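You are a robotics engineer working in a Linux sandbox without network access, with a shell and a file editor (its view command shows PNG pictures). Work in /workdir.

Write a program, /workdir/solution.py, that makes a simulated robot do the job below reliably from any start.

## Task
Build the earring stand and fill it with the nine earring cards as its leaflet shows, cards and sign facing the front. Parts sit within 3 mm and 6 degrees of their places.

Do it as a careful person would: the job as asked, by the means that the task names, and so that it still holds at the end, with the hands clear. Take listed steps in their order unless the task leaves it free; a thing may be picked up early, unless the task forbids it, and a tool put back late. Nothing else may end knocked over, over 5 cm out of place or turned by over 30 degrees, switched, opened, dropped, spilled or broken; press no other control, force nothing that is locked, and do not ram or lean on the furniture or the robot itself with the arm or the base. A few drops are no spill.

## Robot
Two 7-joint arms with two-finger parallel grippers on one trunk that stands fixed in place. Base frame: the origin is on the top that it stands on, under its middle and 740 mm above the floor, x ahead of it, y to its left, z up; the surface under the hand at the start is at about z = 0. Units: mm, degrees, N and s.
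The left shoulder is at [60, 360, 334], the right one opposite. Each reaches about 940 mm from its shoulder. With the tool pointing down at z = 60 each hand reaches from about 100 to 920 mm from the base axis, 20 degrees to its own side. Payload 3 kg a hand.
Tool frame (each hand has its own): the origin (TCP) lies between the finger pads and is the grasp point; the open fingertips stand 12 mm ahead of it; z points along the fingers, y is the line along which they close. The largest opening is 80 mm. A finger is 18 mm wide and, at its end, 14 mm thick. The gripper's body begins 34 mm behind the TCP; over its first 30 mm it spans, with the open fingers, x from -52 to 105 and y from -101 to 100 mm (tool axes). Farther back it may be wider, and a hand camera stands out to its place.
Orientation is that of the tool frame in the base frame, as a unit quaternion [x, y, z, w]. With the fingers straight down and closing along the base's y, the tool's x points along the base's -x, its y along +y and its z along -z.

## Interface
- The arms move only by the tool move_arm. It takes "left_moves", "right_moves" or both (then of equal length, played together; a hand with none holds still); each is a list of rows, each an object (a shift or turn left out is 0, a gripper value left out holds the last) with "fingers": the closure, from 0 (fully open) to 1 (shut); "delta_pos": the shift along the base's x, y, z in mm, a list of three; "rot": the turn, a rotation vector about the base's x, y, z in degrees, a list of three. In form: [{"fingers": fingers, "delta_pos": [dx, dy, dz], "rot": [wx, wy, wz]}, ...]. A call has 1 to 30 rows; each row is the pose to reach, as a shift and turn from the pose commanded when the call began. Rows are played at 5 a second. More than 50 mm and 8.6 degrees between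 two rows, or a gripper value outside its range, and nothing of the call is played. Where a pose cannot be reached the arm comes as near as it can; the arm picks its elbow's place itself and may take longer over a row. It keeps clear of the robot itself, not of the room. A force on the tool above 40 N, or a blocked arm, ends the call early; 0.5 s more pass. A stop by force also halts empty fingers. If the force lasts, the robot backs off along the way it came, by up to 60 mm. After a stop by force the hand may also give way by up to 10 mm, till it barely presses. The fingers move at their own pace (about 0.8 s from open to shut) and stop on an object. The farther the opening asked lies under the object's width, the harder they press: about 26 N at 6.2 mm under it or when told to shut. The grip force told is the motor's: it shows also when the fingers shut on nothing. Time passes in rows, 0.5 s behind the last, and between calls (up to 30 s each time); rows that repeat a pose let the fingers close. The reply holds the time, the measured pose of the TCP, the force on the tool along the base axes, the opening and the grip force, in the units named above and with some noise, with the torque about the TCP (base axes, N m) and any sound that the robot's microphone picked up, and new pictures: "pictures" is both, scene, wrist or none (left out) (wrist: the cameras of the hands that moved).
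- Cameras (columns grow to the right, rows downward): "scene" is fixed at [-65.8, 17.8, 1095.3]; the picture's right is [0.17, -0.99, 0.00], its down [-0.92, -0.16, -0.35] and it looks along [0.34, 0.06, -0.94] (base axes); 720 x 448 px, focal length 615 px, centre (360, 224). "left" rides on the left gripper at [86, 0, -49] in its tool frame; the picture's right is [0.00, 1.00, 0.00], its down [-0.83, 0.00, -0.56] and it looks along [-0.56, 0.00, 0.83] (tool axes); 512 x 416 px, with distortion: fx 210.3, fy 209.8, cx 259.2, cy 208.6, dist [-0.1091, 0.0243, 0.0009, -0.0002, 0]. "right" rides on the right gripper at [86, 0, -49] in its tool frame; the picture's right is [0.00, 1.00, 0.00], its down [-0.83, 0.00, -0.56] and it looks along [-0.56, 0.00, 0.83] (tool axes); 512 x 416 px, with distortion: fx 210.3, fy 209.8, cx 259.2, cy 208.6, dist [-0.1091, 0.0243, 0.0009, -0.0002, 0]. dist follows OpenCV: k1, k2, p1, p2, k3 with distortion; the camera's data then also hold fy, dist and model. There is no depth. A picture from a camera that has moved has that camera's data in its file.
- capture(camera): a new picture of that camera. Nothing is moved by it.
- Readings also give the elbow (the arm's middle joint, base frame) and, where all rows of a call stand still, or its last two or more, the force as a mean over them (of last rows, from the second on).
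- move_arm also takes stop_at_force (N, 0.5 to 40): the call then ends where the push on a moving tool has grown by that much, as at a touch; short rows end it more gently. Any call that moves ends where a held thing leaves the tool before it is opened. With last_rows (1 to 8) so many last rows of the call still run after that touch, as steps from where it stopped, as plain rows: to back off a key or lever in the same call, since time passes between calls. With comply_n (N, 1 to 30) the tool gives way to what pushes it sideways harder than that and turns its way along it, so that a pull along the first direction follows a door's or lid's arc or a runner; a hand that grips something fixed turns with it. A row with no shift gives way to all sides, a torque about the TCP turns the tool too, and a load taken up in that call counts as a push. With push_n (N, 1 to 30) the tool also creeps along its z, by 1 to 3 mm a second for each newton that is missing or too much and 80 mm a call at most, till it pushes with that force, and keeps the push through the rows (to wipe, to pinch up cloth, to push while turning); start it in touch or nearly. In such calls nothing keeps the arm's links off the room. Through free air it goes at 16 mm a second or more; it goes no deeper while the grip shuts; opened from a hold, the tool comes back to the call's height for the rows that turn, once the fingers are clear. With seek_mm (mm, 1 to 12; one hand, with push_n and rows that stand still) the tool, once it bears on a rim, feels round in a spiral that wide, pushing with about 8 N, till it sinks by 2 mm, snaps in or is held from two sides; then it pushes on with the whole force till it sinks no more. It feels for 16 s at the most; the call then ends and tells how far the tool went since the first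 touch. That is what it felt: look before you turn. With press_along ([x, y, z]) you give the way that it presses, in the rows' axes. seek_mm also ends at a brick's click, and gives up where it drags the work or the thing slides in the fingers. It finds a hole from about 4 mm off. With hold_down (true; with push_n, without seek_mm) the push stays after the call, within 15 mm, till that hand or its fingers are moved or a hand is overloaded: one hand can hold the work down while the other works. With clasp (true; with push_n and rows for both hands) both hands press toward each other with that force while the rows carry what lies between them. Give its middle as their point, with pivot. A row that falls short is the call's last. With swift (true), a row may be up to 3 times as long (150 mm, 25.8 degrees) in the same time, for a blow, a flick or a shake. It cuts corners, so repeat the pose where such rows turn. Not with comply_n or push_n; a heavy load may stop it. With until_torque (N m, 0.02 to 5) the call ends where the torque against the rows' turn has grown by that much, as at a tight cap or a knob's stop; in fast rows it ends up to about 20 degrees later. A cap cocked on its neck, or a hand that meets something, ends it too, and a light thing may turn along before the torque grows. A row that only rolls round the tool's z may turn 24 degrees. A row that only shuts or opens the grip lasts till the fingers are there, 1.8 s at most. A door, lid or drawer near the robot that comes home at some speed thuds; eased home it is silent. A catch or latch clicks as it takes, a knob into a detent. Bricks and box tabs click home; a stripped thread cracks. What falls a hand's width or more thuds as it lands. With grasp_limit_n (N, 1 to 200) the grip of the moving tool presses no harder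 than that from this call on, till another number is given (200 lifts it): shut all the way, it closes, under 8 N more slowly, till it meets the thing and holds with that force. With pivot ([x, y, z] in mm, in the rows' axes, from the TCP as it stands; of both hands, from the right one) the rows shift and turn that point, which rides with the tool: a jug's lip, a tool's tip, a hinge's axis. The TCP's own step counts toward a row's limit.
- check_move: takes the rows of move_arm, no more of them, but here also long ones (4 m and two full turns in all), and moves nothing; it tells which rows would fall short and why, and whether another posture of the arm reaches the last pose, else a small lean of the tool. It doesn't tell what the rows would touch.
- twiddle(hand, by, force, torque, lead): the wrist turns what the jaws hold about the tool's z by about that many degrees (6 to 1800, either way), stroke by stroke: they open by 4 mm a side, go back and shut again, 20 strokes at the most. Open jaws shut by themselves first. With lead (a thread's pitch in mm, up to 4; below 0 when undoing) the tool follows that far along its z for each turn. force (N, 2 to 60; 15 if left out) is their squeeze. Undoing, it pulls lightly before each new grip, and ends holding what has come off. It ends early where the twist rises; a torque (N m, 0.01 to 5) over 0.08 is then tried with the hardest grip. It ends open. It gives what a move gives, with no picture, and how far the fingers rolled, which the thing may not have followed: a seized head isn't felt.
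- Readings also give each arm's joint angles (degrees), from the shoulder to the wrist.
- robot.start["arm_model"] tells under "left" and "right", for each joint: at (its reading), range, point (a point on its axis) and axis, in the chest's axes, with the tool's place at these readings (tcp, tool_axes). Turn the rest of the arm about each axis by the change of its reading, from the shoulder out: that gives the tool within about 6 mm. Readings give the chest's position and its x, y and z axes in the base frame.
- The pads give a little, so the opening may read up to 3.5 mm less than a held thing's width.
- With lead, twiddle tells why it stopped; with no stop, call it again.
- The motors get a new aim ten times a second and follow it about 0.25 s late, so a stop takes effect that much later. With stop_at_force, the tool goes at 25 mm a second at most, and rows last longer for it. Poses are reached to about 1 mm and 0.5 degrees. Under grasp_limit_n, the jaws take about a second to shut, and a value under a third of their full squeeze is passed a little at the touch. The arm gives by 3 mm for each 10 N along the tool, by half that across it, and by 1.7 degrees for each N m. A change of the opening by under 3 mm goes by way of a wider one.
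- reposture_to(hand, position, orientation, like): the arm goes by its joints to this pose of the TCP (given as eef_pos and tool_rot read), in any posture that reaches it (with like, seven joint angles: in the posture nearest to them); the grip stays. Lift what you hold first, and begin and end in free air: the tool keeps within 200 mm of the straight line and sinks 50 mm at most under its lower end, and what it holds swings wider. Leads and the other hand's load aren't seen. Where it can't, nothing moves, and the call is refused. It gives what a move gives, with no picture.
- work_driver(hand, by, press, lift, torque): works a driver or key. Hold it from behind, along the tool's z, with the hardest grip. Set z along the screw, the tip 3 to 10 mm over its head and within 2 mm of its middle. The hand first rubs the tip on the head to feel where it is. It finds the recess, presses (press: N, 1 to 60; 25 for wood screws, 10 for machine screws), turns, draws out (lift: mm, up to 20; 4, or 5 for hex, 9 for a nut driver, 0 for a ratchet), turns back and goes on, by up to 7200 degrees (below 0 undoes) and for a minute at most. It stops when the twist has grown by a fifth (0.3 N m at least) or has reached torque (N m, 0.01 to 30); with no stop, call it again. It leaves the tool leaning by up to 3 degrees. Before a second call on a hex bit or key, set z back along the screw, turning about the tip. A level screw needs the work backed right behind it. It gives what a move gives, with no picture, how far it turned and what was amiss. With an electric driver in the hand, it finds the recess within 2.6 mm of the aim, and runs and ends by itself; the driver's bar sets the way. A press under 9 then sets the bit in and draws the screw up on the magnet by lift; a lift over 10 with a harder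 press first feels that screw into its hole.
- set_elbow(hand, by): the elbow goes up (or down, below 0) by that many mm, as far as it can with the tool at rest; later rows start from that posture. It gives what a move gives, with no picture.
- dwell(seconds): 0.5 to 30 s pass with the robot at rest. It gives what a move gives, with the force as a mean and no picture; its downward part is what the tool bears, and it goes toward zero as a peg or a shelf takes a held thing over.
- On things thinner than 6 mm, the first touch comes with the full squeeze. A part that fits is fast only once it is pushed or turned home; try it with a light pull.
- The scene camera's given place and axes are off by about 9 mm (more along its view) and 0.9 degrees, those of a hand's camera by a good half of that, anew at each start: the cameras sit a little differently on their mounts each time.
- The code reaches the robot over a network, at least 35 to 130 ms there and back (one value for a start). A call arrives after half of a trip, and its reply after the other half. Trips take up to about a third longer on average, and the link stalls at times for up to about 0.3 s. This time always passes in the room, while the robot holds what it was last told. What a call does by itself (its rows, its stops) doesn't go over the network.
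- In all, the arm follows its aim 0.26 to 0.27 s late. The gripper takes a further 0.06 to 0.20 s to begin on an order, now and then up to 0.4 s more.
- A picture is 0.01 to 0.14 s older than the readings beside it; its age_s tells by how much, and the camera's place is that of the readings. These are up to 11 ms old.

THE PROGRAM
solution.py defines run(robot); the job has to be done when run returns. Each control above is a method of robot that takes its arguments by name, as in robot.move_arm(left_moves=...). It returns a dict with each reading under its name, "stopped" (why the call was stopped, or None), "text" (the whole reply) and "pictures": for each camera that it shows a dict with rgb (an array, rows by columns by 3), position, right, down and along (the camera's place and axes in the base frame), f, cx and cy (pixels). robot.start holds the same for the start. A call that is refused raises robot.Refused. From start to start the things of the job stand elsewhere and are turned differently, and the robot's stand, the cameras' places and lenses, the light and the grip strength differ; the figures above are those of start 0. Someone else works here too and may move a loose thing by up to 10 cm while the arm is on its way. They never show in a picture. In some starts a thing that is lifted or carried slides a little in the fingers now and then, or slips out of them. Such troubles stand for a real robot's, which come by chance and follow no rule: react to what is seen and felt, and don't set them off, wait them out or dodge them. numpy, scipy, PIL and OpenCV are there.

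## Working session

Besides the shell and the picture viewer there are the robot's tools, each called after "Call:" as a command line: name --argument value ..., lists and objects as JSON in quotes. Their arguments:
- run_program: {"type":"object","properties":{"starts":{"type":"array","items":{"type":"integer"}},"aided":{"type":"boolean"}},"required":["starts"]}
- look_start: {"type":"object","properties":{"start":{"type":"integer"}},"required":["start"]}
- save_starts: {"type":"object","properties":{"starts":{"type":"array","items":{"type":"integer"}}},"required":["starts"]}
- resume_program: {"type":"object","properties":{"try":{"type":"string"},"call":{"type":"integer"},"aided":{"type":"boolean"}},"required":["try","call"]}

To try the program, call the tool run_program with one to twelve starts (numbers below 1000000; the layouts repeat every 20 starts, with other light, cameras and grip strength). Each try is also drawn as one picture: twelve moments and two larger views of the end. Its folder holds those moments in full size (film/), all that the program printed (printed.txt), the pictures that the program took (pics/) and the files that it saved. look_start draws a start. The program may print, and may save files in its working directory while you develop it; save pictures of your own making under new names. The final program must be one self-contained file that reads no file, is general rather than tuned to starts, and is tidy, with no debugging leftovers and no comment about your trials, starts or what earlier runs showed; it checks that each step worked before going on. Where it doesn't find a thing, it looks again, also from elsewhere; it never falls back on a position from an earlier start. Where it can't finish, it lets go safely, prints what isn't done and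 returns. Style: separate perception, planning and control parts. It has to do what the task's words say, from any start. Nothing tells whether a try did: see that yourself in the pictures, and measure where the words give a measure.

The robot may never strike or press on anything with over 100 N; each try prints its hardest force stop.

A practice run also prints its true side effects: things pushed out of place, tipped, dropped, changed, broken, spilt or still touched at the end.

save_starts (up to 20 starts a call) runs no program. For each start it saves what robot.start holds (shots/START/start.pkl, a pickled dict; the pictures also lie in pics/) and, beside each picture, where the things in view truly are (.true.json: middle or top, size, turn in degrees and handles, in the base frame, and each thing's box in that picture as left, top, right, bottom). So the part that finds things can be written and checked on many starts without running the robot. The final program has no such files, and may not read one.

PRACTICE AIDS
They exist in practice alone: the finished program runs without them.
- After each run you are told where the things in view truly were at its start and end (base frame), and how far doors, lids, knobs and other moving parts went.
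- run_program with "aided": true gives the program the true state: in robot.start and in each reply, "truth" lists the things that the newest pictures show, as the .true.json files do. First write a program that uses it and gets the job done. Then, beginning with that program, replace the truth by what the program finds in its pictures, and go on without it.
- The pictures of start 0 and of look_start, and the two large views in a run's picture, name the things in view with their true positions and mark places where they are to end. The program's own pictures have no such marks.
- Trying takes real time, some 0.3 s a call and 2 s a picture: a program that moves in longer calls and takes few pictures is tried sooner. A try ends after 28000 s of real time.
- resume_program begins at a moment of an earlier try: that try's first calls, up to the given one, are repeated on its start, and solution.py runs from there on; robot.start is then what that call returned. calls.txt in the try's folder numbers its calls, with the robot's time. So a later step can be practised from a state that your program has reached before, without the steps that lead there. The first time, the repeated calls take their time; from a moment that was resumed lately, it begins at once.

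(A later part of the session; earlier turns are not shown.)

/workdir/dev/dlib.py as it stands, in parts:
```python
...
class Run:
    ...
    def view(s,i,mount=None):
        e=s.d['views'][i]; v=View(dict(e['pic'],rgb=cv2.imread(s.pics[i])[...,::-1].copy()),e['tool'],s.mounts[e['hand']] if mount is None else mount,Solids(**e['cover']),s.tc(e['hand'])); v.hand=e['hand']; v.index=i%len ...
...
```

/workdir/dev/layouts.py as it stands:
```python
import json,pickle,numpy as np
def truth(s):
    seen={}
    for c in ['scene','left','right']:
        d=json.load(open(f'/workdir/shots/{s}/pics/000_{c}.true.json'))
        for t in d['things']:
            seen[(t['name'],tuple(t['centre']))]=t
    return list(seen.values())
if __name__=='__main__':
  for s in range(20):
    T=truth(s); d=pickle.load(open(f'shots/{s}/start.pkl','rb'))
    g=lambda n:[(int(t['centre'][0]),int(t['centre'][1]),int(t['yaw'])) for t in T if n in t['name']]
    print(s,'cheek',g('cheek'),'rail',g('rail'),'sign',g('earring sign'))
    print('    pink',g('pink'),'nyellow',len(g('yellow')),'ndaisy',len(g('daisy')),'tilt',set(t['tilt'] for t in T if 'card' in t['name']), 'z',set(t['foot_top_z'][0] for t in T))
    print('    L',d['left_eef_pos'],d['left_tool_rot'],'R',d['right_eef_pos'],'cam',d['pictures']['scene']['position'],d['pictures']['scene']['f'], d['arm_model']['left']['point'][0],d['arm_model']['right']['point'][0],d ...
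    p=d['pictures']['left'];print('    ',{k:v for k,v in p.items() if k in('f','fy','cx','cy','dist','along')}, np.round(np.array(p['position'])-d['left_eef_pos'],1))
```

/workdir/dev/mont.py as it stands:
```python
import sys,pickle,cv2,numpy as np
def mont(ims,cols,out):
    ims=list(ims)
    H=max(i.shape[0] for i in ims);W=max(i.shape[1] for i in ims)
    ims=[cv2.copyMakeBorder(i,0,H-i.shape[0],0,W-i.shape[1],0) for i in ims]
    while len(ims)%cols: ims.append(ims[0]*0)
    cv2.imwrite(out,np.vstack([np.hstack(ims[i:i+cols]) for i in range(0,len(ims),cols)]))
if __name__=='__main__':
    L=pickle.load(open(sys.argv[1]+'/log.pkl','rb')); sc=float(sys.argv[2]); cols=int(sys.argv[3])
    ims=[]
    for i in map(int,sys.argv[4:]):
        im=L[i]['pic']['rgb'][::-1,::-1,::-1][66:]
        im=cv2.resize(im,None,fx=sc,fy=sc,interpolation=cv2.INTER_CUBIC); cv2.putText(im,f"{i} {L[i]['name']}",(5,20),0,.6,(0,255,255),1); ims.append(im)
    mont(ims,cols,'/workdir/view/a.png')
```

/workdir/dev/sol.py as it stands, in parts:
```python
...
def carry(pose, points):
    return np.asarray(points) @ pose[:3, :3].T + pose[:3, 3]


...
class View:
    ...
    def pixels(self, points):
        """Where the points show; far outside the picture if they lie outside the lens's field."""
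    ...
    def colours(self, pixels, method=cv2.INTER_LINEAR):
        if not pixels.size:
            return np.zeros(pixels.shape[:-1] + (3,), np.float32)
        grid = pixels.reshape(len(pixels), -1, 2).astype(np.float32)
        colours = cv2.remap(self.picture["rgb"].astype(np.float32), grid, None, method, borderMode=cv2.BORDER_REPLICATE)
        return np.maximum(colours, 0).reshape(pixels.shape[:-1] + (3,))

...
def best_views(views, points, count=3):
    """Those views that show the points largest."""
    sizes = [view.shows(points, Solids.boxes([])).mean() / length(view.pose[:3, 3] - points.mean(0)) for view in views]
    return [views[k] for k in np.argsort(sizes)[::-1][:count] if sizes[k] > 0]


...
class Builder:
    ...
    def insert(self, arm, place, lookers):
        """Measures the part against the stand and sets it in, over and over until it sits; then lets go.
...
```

```bash
cd /workdir && cat dev/src/32_grasps.py dev/src/34_transfers.py
```

```text
TILTS = both_ways(0, 8, 16, 21, 27, 35, 45, 60)
FEW_TILTS = both_ways(0, 25, 50)


@dataclass(eq=False)
class Grasp:
    """The tool's pose in a part's frame, the part's width between the fingers, and the opening to come with.
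    With `rock` the hand comes leaning to one finger's side, and the closing fingers rock the part on its edge."""
    pose: np.ndarray
    width: float
    opening: float
    cost: float
    rock: float = 0.0

    @property
    def edgewise(self):
        """Whether the fingers hold a plate by its edges."""
        return self.width > 40


def pinches(along, across, width, points, tilts=FEW_TILTS, spare=20.0):
    """Yields grasps that come along one axis and close across another, at points (x, y, z, cost)."""
    for (*point, cost), side, tilt in itertools.product(points, SIDES, tilts):
        pose = pose_of(point, np.c_[np.cross(side * across, along), side * across, along]) @ turn(y=tilt)
        yield Grasp(pose, width, min(width + spare, WIDEST), cost + (tilt / 40) ** 2)


def spread_out(x, offsets, z, cost=0.0):
    return [(x, y, z, cost + abs(y) / 25) for y in both_ways(*offsets)]


def cheek_grasps():
    yield from pinches(-Z, Y, 6, [(32, 0, 105, 0), (47, 0, 101, 0.7), (-14, 0, 74, 0.5), (-52, 0, 36, 2)], TILTS)
    yield from pinches(-X, Y, 6, [(51, 0, 100, 1), (51, 0, 65, 0), (51, 0, 32, 1)])
    yield from pinches(X, Y, 6, [(-51, 0, 32, 1)])
    yield from pinches(Z, Y, 6, [(-35, 0, 12, 1), (35, 0, 12, 1)])
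    for side, (y, tilts, cost) in itertools.product(SIDES, ((1, both_ways(0, 25), 1), (FINGERTIP - 4, both_ways(0, 10), 3))):
        yield from pinches(-side * Y, X, 41.2, [(43, side * y, 101, cost)], tilts)
        yield from pinches(-side * Y, Z, 52, [(-38, side * y, 26, cost + 1)], tilts)


def rail_grasps():
    yield from pinches(-Z, X, 18, spread_out(0, (0, 20, 40, 60, 74), 17.5), both_ways(0, 8, 16, 25), 14)
    yield from pinches(Z, X, 18, spread_out(0, (0, 40, 70), 1.5), both_ways(0, 20), 14)
    for side in SIDES:
        yield from pinches(-side * X, Z, 19, spread_out(8 * side, (0, 30, 70), 9.5), both_ways(0, 20), 14)


def post_grasps():
    for yaw in range(0, 180, 30):
        yield from pinches(-Z, radial(yaw), 12, [(0, 0, 196, 0)], both_ways(0, 12, 25, 45), 18)
        for side in SIDES:
            out = side * radial(yaw + 90)
            points = [(*(5 * out + z * Z), cost) for z, cost in ((194, 3), (106, 1), (50, 2))]
            yield from pinches(-out, radial(yaw), 12, points, both_ways(0, 20), 18)


def sign_grasps():
    yield from pinches(-Z, X, 22, spread_out(0, (0, 20, 40), 27), TILTS, 18)
    for grasp, rock in itertools.product(pinches(-Z, X, 22, spread_out(0, (0, 20, 40), 27), [0], 18), both_ways(7, 14, 20)):
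        yield replace(grasp, rock=rock, opening=grasp.opening + abs(rock), cost=grasp.cost + abs(rock) / 5)
    yield from pinches(Z, X, 22, spread_out(0, (0, 40), 9))
    for side in SIDES:
        yield from pinches(-side * Y, X, 22, [(0, 68 * side, 18, 2)])
        yield from pinches(-side * X, Z, 36, spread_out(5 * side, (0, 40), 18))


def card_grasps():
    yield from pinches(-Z, X, 1.5, spread_out(0, (0, 13), 62) + spread_out(0, (0, 13), 67, 0.8), TILTS)
    yield from pinches(Z, X, 1.5, spread_out(0, (0, 13), 2, 0.5))
    yield from pinches(-Z, Y, 50, [(0, 0, 56, 2)], spare=16)
    for side in SIDES:
        yield from pinches(-side * Y, X, 1.5, [(0, 21 * side, 60, 1), (0, 21 * side, 8, 1)])
        yield from pinches(-side * Y, X, 1.5, [(0, 24 * side, 65, 1.5)], both_ways(24, 30))
        for x, cost in ((2, 2), (FINGERTIP - 2, 4)):
            yield from pinches(-side * X, Y, 50, [(side * x, 0, z, cost) for z in (14, 33)], [0], 16)
            yield from pinches(-side * X, Z, 66, [(side * x, 0, 33, cost + 1)], [0])


def fitting(shape, grasps):
    """Those grasps at which nothing but the finger pads meets the part."""
    return [grasp for grasp in grasps
            if hand_room(Solids.join([HAND, CAMERA]), [grasp.pose], shape.solids)[0] > 4
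            and (shape is POST or hand_room(finger_solids(grasp.width + 1), [grasp.pose], shape.solids)[0] > 0)]


@dataclass
class Handling:
    """How a kind of part is gripped and set in place."""
    grasps: list
    yaws: tuple        # turns about its upright that leave it the same
    depth: float       # from the first touch down to its seat
    push: float        # the force in N at which a descent stops
    sight: tuple       # azimuth to either side, dip and distance for the other hand's camera


HANDLING = {
    CHEEK: Handling(fitting(CHEEK, cheek_grasps()), (0,), 20, 9.0, (75, 30, 170)),
    RAIL: Handling(fitting(RAIL, rail_grasps()), (0, 180), 13, 5.0, (55, 30, 230)),
    POST: Handling(fitting(POST, post_grasps()), tuple(range(0, 360, 30)), 20, 7.0, (100, 30, 190)),
    SIGN: Handling(fitting(SIGN, sign_grasps()), (0,), 20, 6.0, (50, 10, 190)),
    **dict.fromkeys(CARDS.values(), Handling(fitting(CARDS["hoop"], card_grasps()), (0,), 10, 3.5, (30, 25, 140))),
}


def backed_off(tool, distance):
    return tool @ shift(z=-distance)


@functools.cache
def sharing(shape, grasp):
    """The grasps with which the other hand can come and hold a part that is held with this one."""
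    grasps = [other for other in HANDLING[shape].grasps if not other.rock]
    hand = hand_solids(grasp.opening).at([grasp.pose, backed_off(grasp.pose, 30)])
    free = []
    for opening in {other.opening for other in grasps}:
        alike = [other for other in grasps if other.opening == opening]
        for distance in (0, 30):
            tools = [backed_off(other.pose, distance) for other in alike]
            alike = tools and list(itertools.compress(alike, hand_room(hand_solids(opening), tools, hand, 8) > 7))
        free += alike
    return free
RELEASE = 12.0
BACK_OFF = 55.0
HANDOVER_COST = 7.0


def gripping_pose(part, grasp):
    """Where the tool has to be. A part that leans in a slot will be set upright by the fingers."""
    upright = shift(*part.pose[:3, 3]) @ turn(z=heading(part.pose))
    tool = (upright if part.carrier and not grasp.edgewise else part.pose) @ grasp.pose
    return tool @ turn_about((0, np.sign(grasp.rock) * grasp.width / 2, tool[2, 3]), x=grasp.rock)


def raised(tool, distance):
    """The tool moved as nearly upward as it can go with a part between its open fingers."""
    across = tool[:3, 1]
    return shift(*(distance * unit(Z - across * across[2] - 0.02 * tool[:3, 2]))) @ tool


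@dataclass
class Reach:
    """A straight way for a hand, from a pose in free air to one at the work: the poses, postures and cost."""
    tools: list
    postures: list
    cost: float


class Reacher:
    """Judges straight ways for one arm that handles a part. The other arm is parked, or in the given postures."""

    def __init__(self, scene, arm, part, partner_postures=None):
        cards = [thing for thing in scene.things if thing.shape in CARDS.values() and thing is not part]
        firm = scene.obstacles(arm, [part, *cards], partner_postures or [PARKED])
        self.arm, self.part, self.deliveries = arm, part, {}
        # A card in a slot rocks out of the way.
        self.obstacles = Solids.join([firm, solids_of(cards).grown(-3)])

    def reach(self, way, opening, tips=0.0):
        """The Reach along that way, or None. The fingers may meet something with their last `tips` mm."""
        hand = hand_solids(opening, FINGERTIP - tips)
        gaps = hand.at([*way, between(*way, 0.5)]).gaps(self.obstacles, 15).reshape(3, -1).min(0)
        body, fingers = gaps[:-6].min(), gaps[-6:].min()
        found = body > 2 and fingers > 1.5 and best_postures(self.arm, way, hand, self.obstacles)
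        tightness = 3 * (1 - body / 15) ** 2 + 3 * max(1 - fingers / 5, 0) ** 2
        return Reach(way, found[1], tightness + found[0]) if found else None

    def fetch(self, grasp):
        """The way to take the part with that grasp, or None. A part that lies flat is taken with the tips on the ground."""
        tool = gripping_pose(self.part, grasp)
        tips = 4.5 if abs(self.part.pose[2, 2]) < 0.5 else 0.0
        if tool[2, 2] > 0.1 or grasp.rock and self.part.pose[2, 3] > 3:
            return None
        reaches = [self.reach([raised(tool, lift), tool], grasp.opening, tips) for lift in (60, 36)]
        return min(filter(None, reaches), key=lambda reach: reach.cost + (reach is reaches[1]), default=None)

    def delivery(self, place, grasp):
        """The way to set the part in its place with that grasp, or None."""
        poses = [turn(z=yaw) @ grasp.pose for yaw in HANDLING[place.shape].yaws]
        key = place, min(tuple(pose.round(2).ravel()) for pose in poses)
        if key not in self.deliveries:
            reaches = [self.reach([place.above(place.hover) @ pose, place.above(0) @ pose], grasp.width + RELEASE)
                       for pose in poses if abs(pose[2, 1]) < 0.1]
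            self.deliveries[key] = min(filter(None, reaches), key=lambda reach: reach.cost, default=None)
        return self.deliveries[key]


def meeting_poses(giver, held, taken):
    """(Cost, pose) for the poses of a part between the arms at which each hand comes from its own side."""
    wrists = [carry(grasp.pose, -150 * Z) for grasp in (held, taken)]
    level = pose_of((0, 0, 0), Rotation.align_vectors([giver.side * Y], [wrists[0] - wrists[1]])[0].as_matrix())
    level = level @ shift(*-(held.pose + taken.pose)[:3, 3] / 2)
    poses = []
    for x, z, yaw, roll in itertools.product((330, 420, 510), (230, 310, 400), both_ways(0, 25), range(0, 360, 30)):
        pose = shift(x, 0, z) @ turn(z=yaw) @ turn(y=roll) @ level
        pointing = (pose @ (held.pose + taken.pose))[:3, 2] / 2
        poses.append((z / 150 + abs(yaw) / 50 - 2 * dot(pointing, unit(X - Z)), pose))
    return sorted(poses, key=cost_of)[:120]


class Relay:
    """Plans how a part gets to its place: in the hand that takes it up, or passed from hand to hand.
    A hold is an arm with a grasp; `failures` are the (part, arm, grasp) with which something has gone wrong."""

    def __init__(self, scene, part, place, failures=()):
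        self.scene, self.part, self.place = scene, part, place
        self.failed = [hold for other, *hold in failures if other is part]
        self.reachers = {arm: Reacher(scene, arm, part) for arm in scene.arms.values()}

    def penalty(self, arm, grasp):
        return sum(2 + 4 * (failed_grasp is grasp) for failed_arm, failed_grasp in self.failed if failed_arm is arm)

    def holds(self):
        """Yields (cost still to come, hold) for the holds from which the part can get to its place, the cheapest first."""
        queue, order, done = [], itertools.count(), set()

        def put(cost, stage, *hold):
            if hold not in done or stage == "passed on":
                heapq.heappush(queue, (cost, next(order), stage, hold))

        for arm, grasp in itertools.product(self.reachers, HANDLING[self.part.shape].grasps):
            put(grasp.cost + self.penalty(arm, grasp), "untried", arm, grasp)
        while queue:
            cost, _, stage, (arm, grasp) = heapq.heappop(queue)
            if stage == "untried":
                reach = self.reachers[arm].delivery(self.place, grasp)
                if reach:
                    put(cost + reach.cost, "good", arm, grasp)
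            elif stage == "passed on":
                giver = self.scene.partner(arm)
                for other in sharing(self.part.shape, grasp):
                    put(cost + other.cost + self.penalty(giver, other), "good", giver, other)
            elif (arm, grasp) not in done:
                done.add((arm, grasp))
                yield cost, (arm, grasp)
                put(cost + HANDOVER_COST, "passed on", arm, grasp)

    def fetches(self):
        """Yields (cost, (part, arm, grasp, reach)) for the ways to take the part up."""
        def work_out(hold):
            reach = self.reachers[hold[0]].fetch(hold[1])
            return reach and (reach.cost, (self.part, *hold, reach))

        return cheapest_first(self.holds(), work_out)

    def delivery(self, arm):
        return self.reachers[arm].delivery(self.place, arm.held)

    def meeting(self, giver, grasp):
        """(Cost, (grasp, the giver's reach, the taker's reach)) for handing the part over to that grasp, or None."""
        def work_out(pose):
            given, taken = ([backed_off(pose @ g.pose, BACK_OFF), pose @ g.pose] for g in (giver.held, grasp))
            reacher = self.reachers[giver]
            give = (hand_room(giver.gripper(), given, reacher.obstacles).min() > 25
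                    and reacher.reach(given, giver.grasp.opening))
            take = give and Reacher(self.scene, self.scene.partner(giver), self.part, give.postures[1:]).reach(taken, grasp.opening)
            return take and (give.cost + take.cost, (grasp, give, take))

        return next(cheapest_first(meeting_poses(giver, giver.held, grasp), work_out), None)

    def handover(self, giver):
        """(Grasp, the giver's reach, the taker's reach) for the best handover, or None if none is worth while."""
        direct, free = self.delivery(giver), sharing(self.part.shape, giver.held)
        limit = direct.cost + self.penalty(giver, giver.grasp) - HANDOVER_COST if direct else np.inf
        holds = itertools.takewhile(lambda hold: cost_of(hold) < limit, self.holds() if limit > 0 else ())
        meetings = (self.meeting(giver, grasp) for _, (arm, grasp) in holds if arm is not giver and grasp in free)
        return next((meeting[1] for meeting in itertools.islice(meetings, 25) if meeting), None)


def ways_down(scene, arm):
    """Yields reaches that bring the load down to the table, the farthest from other things first."""
    reacher = Reacher(scene, arm, arm.load)
    height = max(carry(arm.grip, arm.load.shape.corners)[:, 2].max(), FINGERTIP)
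    spots = lattice(range(260, 560, 50), arm.side * np.arange(-150, 500, 50), [0])
    room = solids_of(thing for thing in scene.things if thing is not arm.load).distances(spots).min(1)
    for spot, yaw in itertools.product(spots[np.argsort(-room)[:30]], range(0, 360, 90)):
        tool = shift(*spot) @ turn(z=yaw) @ turn(y=180)
        if reach := reacher.reach([backed_off(tool, height + 60), backed_off(tool, height + 5)], WIDEST):
            yield reach


def fetches_for(scene, place, failures=()):
    """Like Relay.fetches, for any spare part that suits the place. Parts that stand close to an arm's column
    count as cheaper, since they block their neighbours and can't be set in with just any grasp.
    So does a loose part that has given trouble, since it may lie in the way."""
    def fetches(part):
        distance = min(length((part.middle - arm.chain.shoulder)[:2]) for arm in scene.arms.values())
        bonus = np.interp(distance, (100, 208, 235), (16, 12, 0))
        bonus += 25 * (not part.carrier and any(part in failure for failure in failures))
        return ((cost - bonus, fetch) for cost, fetch in Relay(scene, part, place, failures).fetches())

    spare = [thing for thing in scene.things if thing.shape is place.shape and thing.carrier is not place.base]
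    return heapq.merge(*map(fetches, spare), key=cost_of)


def easiest_order(scene, places):
    """The cost and the order in which the places are filled most easily, found by playing each order through."""
    orders = []
    for place in places:
        for cost, (part, *_) in itertools.islice(fetches_for(scene, place), 1):
            things = [replace(part, pose=place.at_rest(), carrier=place.base) if thing is part else thing
                      for thing in scene.things]
            further, order = easiest_order(replace(scene, things=things), [other for other in places if other is not place])
            orders.append((cost + further, [place] + order))
    return min(orders, key=cost_of, default=(100 * len(places), places))
```

```bash
cd /workdir && cat dev/src/31_routes.py dev/src/30_kinematics.py; cat dev/ed.py
```

```text
AMPLE = 30.0


def hand_room(gripper, tools, obstacles, enough=AMPLE):
    """The gap round the gripper at each of the poses."""
    return gripper.at(tools).gaps(obstacles, enough).reshape(len(tools), -1).min(1)


def link_room(chain, joints, gripper, obstacles):
    """For each posture the least gap of the arm's links to the obstacles, to each other and to the gripper."""
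    balls, tools = chain.balls(joints), chain.tools(joints)
    middles, radii = balls[..., :3], balls[..., 3]
    outer = obstacles.distances(middles.reshape(-1, 3)).min(1).reshape(radii.shape) - radii
    trunk = np.concatenate([np.tile(chain.foot(), (len(balls), 1, 1)), balls[:, :7] + (0, 0, 0, 14)], axis=1)
    wrist = balls[:, -7:, None]
    folded = length(wrist[..., :3] - trunk[:, None, :, :3]) - wrist[..., 3] - trunk[:, None, :, 3]
    local = (trunk[..., :3] - tools[:, None, :3, 3]) @ tools[:, :3, :3]
    own = gripper.distances(local.reshape(-1, 3)).min(1).reshape(len(balls), -1) - trunk[..., 3]
    return np.min([outer.min(1), folded.min((1, 2)) - 2, own.min(1) - 10], axis=0)


def nearest_posture(chain, tool, joints):
    postures = chain.postures(tool)
    return postures[length(postures - joints).argmin()] if len(postures) else None


def best_postures(arm, tools, gripper, obstacles):
    """The cost and the postures of the easiest way through a row of nearby poses, or None."""
    rows = [arm.chain.postures(tools[0])]
    for before, tool in zip(tools, tools[1:]):
        postures = arm.chain.postures(tool)
        if not len(postures) or not len(rows[0]):
            return None
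        change = length(rows[-1][:, None] - postures)
        smooth = change.min(1) < 8 + np.dot(apart(before, tool), (0.5, 2.5))
        rows = [row[smooth] for row in rows + [postures[change.argmin(1)]]]
    if not len(rows[0]):
        return None
    cost = np.max([arm.chain.strain(row) for row in rows], axis=0) + length(rows[-1] - arm.joints) / 400
    order = np.argsort(cost)[::len(cost) // 24 + 1]
    room = np.min([link_room(arm.chain, row[order], gripper, obstacles) for row in rows], axis=0)
    cost = np.where(room > 4, cost[order] + 4 * np.maximum(1 - room / AMPLE, 0) ** 2, np.inf)
    return (cost.min(), [row[order[cost.argmin()]] for row in rows]) if np.isfinite(cost.min()) else None


def cost_of(option):
    return option[0]


def cheapest_first(options, work_out):
    """Takes (rough cost, option) in rising order and yields (cost, result) in rising order.
    work_out(option) gives (further cost, result) or None, and is put off as long as can be."""
    ready = []
    for index, (rough, option) in enumerate(options):
        while ready and ready[0][0] <= rough + 0.5:
            yield heapq.heappop(ready)[::2]
        found = work_out(option)
        if found:
            heapq.heappush(ready, (rough + found[0], index, found[1]))
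    yield from (entry[::2] for entry in sorted(ready))


class Router:
    """Finds a way for one arm to a goal, as a row of postures between which its joints turn evenly.
    `barred` are pairs of postures between which the robot has refused to move."""
    ROOMY, TIGHT = (24, 14), (13, 6)
    SWEEP = np.array([1.5, 1.5, 1.0, 1.0, 0.6, 0.6, 0.35])

    def __init__(self, scene, arm, goal, barred=()):
        self.chain, self.ends, self.barred = arm.chain, np.array([arm.joints, goal]), barred
        self.gripper, self.obstacles = arm.gripper(), scene.obstacles(arm)
        self.end_room = self.room(self.ends)

    def room(self, joints):
        """For each posture the gaps round the gripper and round the links."""
        return np.c_[hand_room(self.gripper, self.chain.tools(joints), self.obstacles),
                     link_room(self.chain, joints, self.gripper, self.obstacles)]

    def free_share(self, a, b, margins):
        """How much of the way from a to b keeps the margins. Near a tight end less will do."""
        way, free = np.linspace(a, b, int(np.abs(b - a).max() / 2.5) + 3)[1:], 0
        for joints in filter(len, np.split(way, (4, 16))):
            gone = np.abs(joints[:, None] - self.ends).max(-1, keepdims=True)
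            needed = np.clip(self.end_room + 0.3 * gone - 4, np.minimum(self.end_room - 1, 2), margins).min(1)
            clear = np.all(self.room(joints) > needed, axis=1)
            free += np.argmin([*clear, False])
            if not clear.all():
                break
        return free / len(way)

    def is_barred(self, a, b):
        return any(np.abs(np.subtract(leg, pair)).max() < 0.1 * np.abs(leg[1] - leg[0]).max() + 1
                   for pair in self.barred for leg in itertools.pairwise([a, *self.split(a, b)]))

    def shortened(self, path, margins):
        """The path without those postures that can be left out. Its own legs count as free."""
        if len(path) < 3:
            return path
        skips = (k for k in range(len(path) - 1, 1, -1)
                 if not self.is_barred(path[0], path[k]) and self.free_share(path[0], path[k], margins) == 1)
        return path[:1] + self.shortened(path[next(skips, 1):], margins)

    def plain_path(self, margins):
        """A path that goes straight, or that lifts the tool at either end; or None."""
        lifted = [[nearest_posture(self.chain, shift(z=lift) @ self.chain.tools(end)[0], end) for lift in (0, 40, 100, 180)]
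                  for end in self.ends]
        lifted = [[joints for joints in row if joints is not None and self.free_share(end, joints, margins) == 1]
                  for end, row in zip(self.ends, lifted)]
        return next(([self.ends[0], a, b, self.ends[1]] for a, b in itertools.product(*lifted)
                     if not self.is_barred(a, b) and self.free_share(a, b, margins) == 1), None)

    def grow(self, tree, toward, margins):
        """Lengthens the nearest of the tree's paths toward a posture. Returns how much of the way was free."""
        path = tree[length((np.array([path[-1] for path in tree]) - toward) * self.SWEEP).argmin()]
        share = 0 if self.is_barred(path[-1], toward) else self.free_share(path[-1], toward, margins)
        if share == 1 or share * np.abs(toward - path[-1]).max() > 4:
            tree.append(path + [path[-1] + (toward - path[-1]) * (1 if share == 1 else 0.75 * share)])
        return share

    def winding_path(self, margins, trials):
        """Grows a tree of paths at random from either end until the two meet. Returns that path, or None."""
        random = np.random.default_rng(len(self.barred))
        trees = [[[end]] for end in self.ends]
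        for one, other in itertools.islice(itertools.cycle((trees, trees[::-1])), trials):
            joints = random.normal(one[random.integers(len(one))][-1], random.choice((8, 20, 50)) / np.sqrt(self.SWEEP))
            if (self.grow(one, np.clip(joints, self.chain.low + 2, self.chain.high - 2), margins)
                    and self.grow(other, one[-1][-1], margins) == 1):
                return trees[0][-1] + trees[1][-1][-2::-1]
        return None

    def route(self):
        for margins, trials in ((self.ROOMY, 400), (self.TIGHT, 1500)):
            if path := self.plain_path(margins) or self.winding_path(margins, trials):
                path = self.shortened(path, margins)
                return [joints for leg in itertools.pairwise(path) for joints in self.split(*leg)]
        return None

    def split(self, a, b):
        """Cuts a leg into pieces on which the tool keeps near the straight line."""
        places = self.chain.tools(np.linspace(a, b, 9))[:, :3, 3]
        bow = length(places - np.linspace(places[0], places[-1], 9)).max()
        if bow < 150 and places[:, 2].min() > min(places[0, 2], places[-1, 2]) - 35:
            return [b]
        return self.split(a, (a + b) / 2) + self.split((a + b) / 2, b)


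@dataclass
class Sight:
    """A wish for a picture: of which points, along which compass direction and dip, and from how far.
    `swing` tells how freely the direction may differ, `roll_cost` how firm the wish for the camera's roll is."""
    points: np.ndarray
    azimuth: float
    dip: float
    distance: float
    swing: float = 30.0
    roll: float = 180.0
    roll_cost: float = 0.3


def face_sights(part):
    """Wishes for a picture of either broad side of a part in the air."""
    normal = part.pose[:3, part.shape.size.argmin()]
    return [Sight(carry(part.pose, part.shape.inner[:12]), np.degrees(np.arctan2(y, x)),
                  np.clip(np.degrees(np.arcsin(-z)), 20, 70), 110 + part.shape.size.max() / 2) for x, y, z in (normal, -normal)]


def viewpoints(scene, arm, sight, subjects, partner_postures):
    """Yields (cost, posture) for pictures that come near the wish. The subjects don't count as hiding the points."""
    obstacles, gripper = scene.obstacles(arm, (), partner_postures), arm.gripper()
    cover = Solids.join([solids_of(thing for thing in scene.things if thing not in subjects), scene.partner(arm).solids()])
    points = np.reshape(sight.points, (-1, 3))
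    rolls = {sight.roll + off: sight.roll_cost * abs(off) / 90 for off in range(-135, 181, 45)}
    to_tool = np.array([turn(y=90) @ turn(z=roll - 90) @ turn(x=-15) @ inverse(arm.mount) for roll in rolls])
    options = []
    for swung, dipped, farther in itertools.product(np.arange(-2, 2.1, 0.5), (-12, 0, 12, 24), (1, 1.3, 1.7)):
        eye = (shift(*points.mean(0)) @ turn(z=sight.azimuth + swung * sight.swing) @ turn(y=sight.dip + dipped)
               @ shift(-sight.distance * farther))
        cost = swung ** 2 + (dipped / 15) ** 2 + 4 * (farther - 1) + 8 * cover.hide(eye[:3, 3], points).mean()
        options += [(cost + extra, tool) for extra, tool in zip(rolls.values(), eye @ to_tool)]

    def work_out(tool):
        found = hand_room(gripper, [tool], obstacles)[0] > 18 and best_postures(arm, [tool], gripper, obstacles)
        return found and (found[0], found[1][0])

    return cheapest_first(sorted(options, key=cost_of), work_out)
# ======================================================================================================
# Planning
# ======================================================================================================

UPPER_ARM = np.array([82.5, 0.0, 316.0])
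FOREARM = np.array([-82.5, 0.0, 384.0])
WRIST_OFFSET = 88.0
TOOL_LENGTH = 207.0
# The arms keep out of postures that reach round the mast, lean far back or bend the hand back onto the forearm.
WORKING_RANGE = np.array([(-115, 115), (-75, 180), (-130, 130), (0, 180), (-125, 125), (-22, 180), (-360, 360)], float)
PARKED = np.array([0.0, -45, 0, 95, 0, 110, -30])
SHOWING = np.array([42.0, -15, 0, 105, 0, 90, 42])


def spin(axis, degrees):
    """Rotation matrices about y (axis 1) or z (axis 2)."""
    cos, sin = np.cos(np.radians(degrees)), np.sin(np.radians(degrees))
    i, j = (axis + 1) % 3, (axis + 2) % 3
    matrices = np.zeros((len(degrees), 3, 3))
    matrices[:, axis, axis] = 1
    matrices[:, i, i], matrices[:, i, j], matrices[:, j, i], matrices[:, j, j] = cos, -sin, sin, cos
    return matrices


class Chain:
    """The kinematics of one arm, in terms of its joint readings."""

    def __init__(self, model, chest):
        self.shoulder = np.add(model["point"][0], chest)
        self.signs = np.array([np.sign(model["axis"][0][2]), 1.0] * 4)[:7]
        self.low, self.high = np.clip(np.transpose(model["range"]), *WORKING_RANGE.T)

    def frames(self, joints):
        q = np.reshape(joints, (-1, 7)) * self.signs
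        first = spin(2, q[:, 0])
        upper = first @ spin(1, q[:, 1]) @ spin(2, q[:, 2])
        fore = upper @ spin(1, q[:, 3])
        last = fore @ spin(2, q[:, 4]) @ spin(1, q[:, 5])
        elbow = self.shoulder + upper @ UPPER_ARM
        wrist = elbow + fore @ FOREARM
        tool = np.tile(np.eye(4), (len(q), 1, 1))
        tool[:, :3, :3] = last @ spin(2, q[:, 6])
        tool[:, :3, 3] = wrist + last @ (-WRIST_OFFSET, 0, TOOL_LENGTH)
        return first, upper, fore, last, elbow, wrist, tool

    def tools(self, joints):
        return self.frames(joints)[-1]

    def balls(self, joints):
        """Balls (x, y, z, radius) that fill the moving links, from the shoulder to the flange."""
        first, upper, fore, last, elbow, wrist, _ = self.frames(joints)
        aside = self.signs[0] * Y
        balls = [(self.shoulder + y * first @ aside + z * upper @ Z, 58) for y, z in
                 ((-76, 0), (-25, 0), (25, 0), (76, 0), (30, 65), (0, 125), (0, 180), (0, 240))]
        balls += [(elbow + upper @ ((-40, 0, -40) + 35 * aside), 55), (elbow + fore @ ((-40, 0, 40) - 35 * aside), 55)]
        balls += [(elbow + y * upper @ aside, 55) for y in (-58, 0, 58)]
        balls += [(wrist + y * last @ aside - z * fore @ Z, r) for y, z, r in
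                  ((0, 305, 58), (0, 230, 58), (45, 180, 42), (78, 130, 32), (90, 75, 34), (82, 0, 52), (15, 0, 54))]
        balls += [(wrist + last @ (-WRIST_OFFSET, 0, z), r) for z, r in ((-35, 49), (15, 49), (70, 52))]
        return np.stack([np.c_[middle, np.full(len(middle), radius)] for middle, radius in balls], 1)

    def are_alike(self, joints, others):
        return length(np.diff(self.balls([joints, others]), axis=0)).max() < 40

    def foot(self):
        """Balls that fill the column under the shoulder, with the room that the robot keeps round it."""
        return np.array([(*self.shoulder[:2], z, radius) for z, radius in ((15, 105), (75, 96), (115, 92), (220, 58), (270, 66))])

    def postures(self, tool):
        """All the postures that reach the pose, for a fine row of angles of the last joint."""
        q7 = np.arange(self.low[6], self.high[6], 2.0) * self.signs[6]
        last = tool[:3, :3] @ spin(2, -q7)
        reach = tool[:3, 3] - last @ (-WRIST_OFFSET, 0, TOOL_LENGTH) - self.shoulder
        a, b = np.linalg.norm(UPPER_ARM), np.linalg.norm(FOREARM)
        with np.errstate(invalid="ignore"):
            q4 = np.degrees(np.arccos((dot(reach, reach) - a * a - b * b) / (2 * a * b))
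                            + np.arcsin(UPPER_ARM[0] / a) - np.arcsin(FOREARM[0] / b))
            in_fore = spin(1, -q4) @ UPPER_ARM + FOREARM
            in_last = np.einsum("nij,ni->nj", last, reach)
            swing = np.degrees(np.arccos(in_fore[:, 2] / np.hypot(in_last[:, 0], in_last[:, 2])))
        found = []
        for side in (1, -1):
            q6 = side * swing - np.degrees(np.arctan2(in_last[:, 0], in_last[:, 2]))
            rolled = np.einsum("nij,nj->ni", spin(1, q6), in_last) * np.sign(in_fore[:, :1])
            q5 = -np.degrees(np.arctan2(rolled[:, 1], rolled[:, 0]))
            upper = last @ spin(1, -q6) @ spin(2, -q5) @ spin(1, -q4)
            for lean in (1, -1):
                q1 = np.degrees(np.arctan2(lean * upper[:, 1, 2], lean * upper[:, 0, 2]))
                q2 = lean * np.degrees(np.arccos(np.clip(upper[:, 2, 2], -1, 1)))
                q3 = np.degrees(np.arctan2(lean * upper[:, 2, 1], -lean * upper[:, 2, 0]))
                found.append(np.stack([q1, q2, q3, q4, q5, q6, q7], 1) * self.signs)
        found = np.concatenate(found)
        return found[np.all((found > self.low + 1) & (found < self.high - 1), axis=1)]

    def strain(self, joints):
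        """How awkward postures are: near the joints' ends, stretched out, or with the elbow far back or aside."""
        room = np.minimum(joints - self.low, self.high - joints)
        room[:, 3] = np.minimum(room[:, 3], (joints[:, 3] - 35) / 4)
        return (4 * np.sum(np.maximum(1 - room / (20, 20, 20, 10, 20, 12, 20), 0) ** 2, axis=1)
                + (joints[:, 2] / 80) ** 2 + (joints[:, 4] / 90) ** 2 + ((joints[:, 6] + 45) / 300) ** 2)


@dataclass(eq=False)
class Arm:
    """What is known of one arm. `aim` is the commanded pose, `grip` the pose of the load in the tool frame."""
    hand: str
    chain: Chain
    mount: np.ndarray = field(default_factory=GIVEN_MOUNT.copy)
    tool: np.ndarray = None
    aim: np.ndarray = None
    joints: np.ndarray = None
    opening: float = WIDEST
    force: np.ndarray = None
    load: Thing = None
    grip: np.ndarray = None
    grasp: "Grasp" = None

    @property
    def side(self):
        return np.sign(self.chain.shoulder[1])

    @property
    def held(self):
        """The grasp as the load now lies in it."""
        slid = max(apart(self.grasp.pose, inverse(self.grip))) > 2.5
        return replace(self.grasp, pose=inverse(self.grip)) if slid else self.grasp

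    def gripper(self):
        """The hand and its load, in the tool frame."""
        load = [self.load.shape.solids.at(self.grip)] if self.load else []
        return Solids.join([hand_solids(self.opening)] + load)

    def solids(self, joints=None, margin=0.0):
        """The arm as it stands or in a given posture, with a margin round its links."""
        tool = self.tool if joints is None else self.chain.tools(joints)
        links = np.r_[self.chain.foot(), self.chain.balls(self.joints if joints is None else joints)[0]]
        return Solids.join([Solids.balls(links).grown(margin), hand_solids(self.opening).at(tool)])


@dataclass
class Scene:
    arms: dict
    fixtures: Solids = None
    things: list = field(default_factory=list)

    def partner(self, arm):
        return self.arms[OTHER[arm.hand]]

    def loaded_arm(self):
        return next((arm for arm in self.arms.values() if arm.load), None)

    def group(self, thing):
        """The thing's carrier with all that it carries."""
        carrier = thing.carrier or thing
        return [carrier] + [other for other in self.things if other.carrier is carrier]

    def obstacles(self, arm, without=(), partner_postures=None):
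        """What the arm has to keep clear of. The other arm counts as it stands, or in the given postures."""
        things = [thing for thing in self.things if thing is not arm.load and thing not in without]
        partner = [self.partner(arm).solids(joints, 8.0) for joints in partner_postures or [None]]
        return Solids.join([self.fixtures, solids_of(things), *partner])
def sub(f,*pairs):
    import glob
    f,=glob.glob('/workdir/dev/src/'+f+'*'); s=open(f).read()
    for a,b in zip(pairs[::2],pairs[1::2]):
        assert s.count(a)==1,(f,s.count(a),a); s=s.replace(a,b)
    open(f,'w').write(s)
```

```bash
cd /workdir && dev/py - <<'E'
import sys; sys.path.insert(0,'dev')
from dlib import *
r=Run('26_44')
ims=[]
for name,z,half in (('parts block',26,(100,50)),('card block',17,(70,100))):
    t=next(t for t in r.things if t.name==name)
    V=[r.view(i) for i in range(92,len(r.pics))]
    for v in best_views(V,carry(t.pose,t.shape.inner),2):
        g=np.stack(np.meshgrid(np.arange(-half[0],half[0],1/3),np.arange(-half[1],half[1],1/3),[z],indexing='xy'),-1)[:,:,0]
        im=np.clip(v.colours(v.pixels(carry(t.pose,g).astype(np.float32)))*2,0,255).astype('u1')[...,::-1].copy()
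        for k in range(0,im.shape[1],30): im[:6,k]=255
        for k in range(0,im.shape[0],30): im[k,:6]=255
        ims.append(im)
mont(ims,2,'view/a.png')
E
```

```text
(no output)
```

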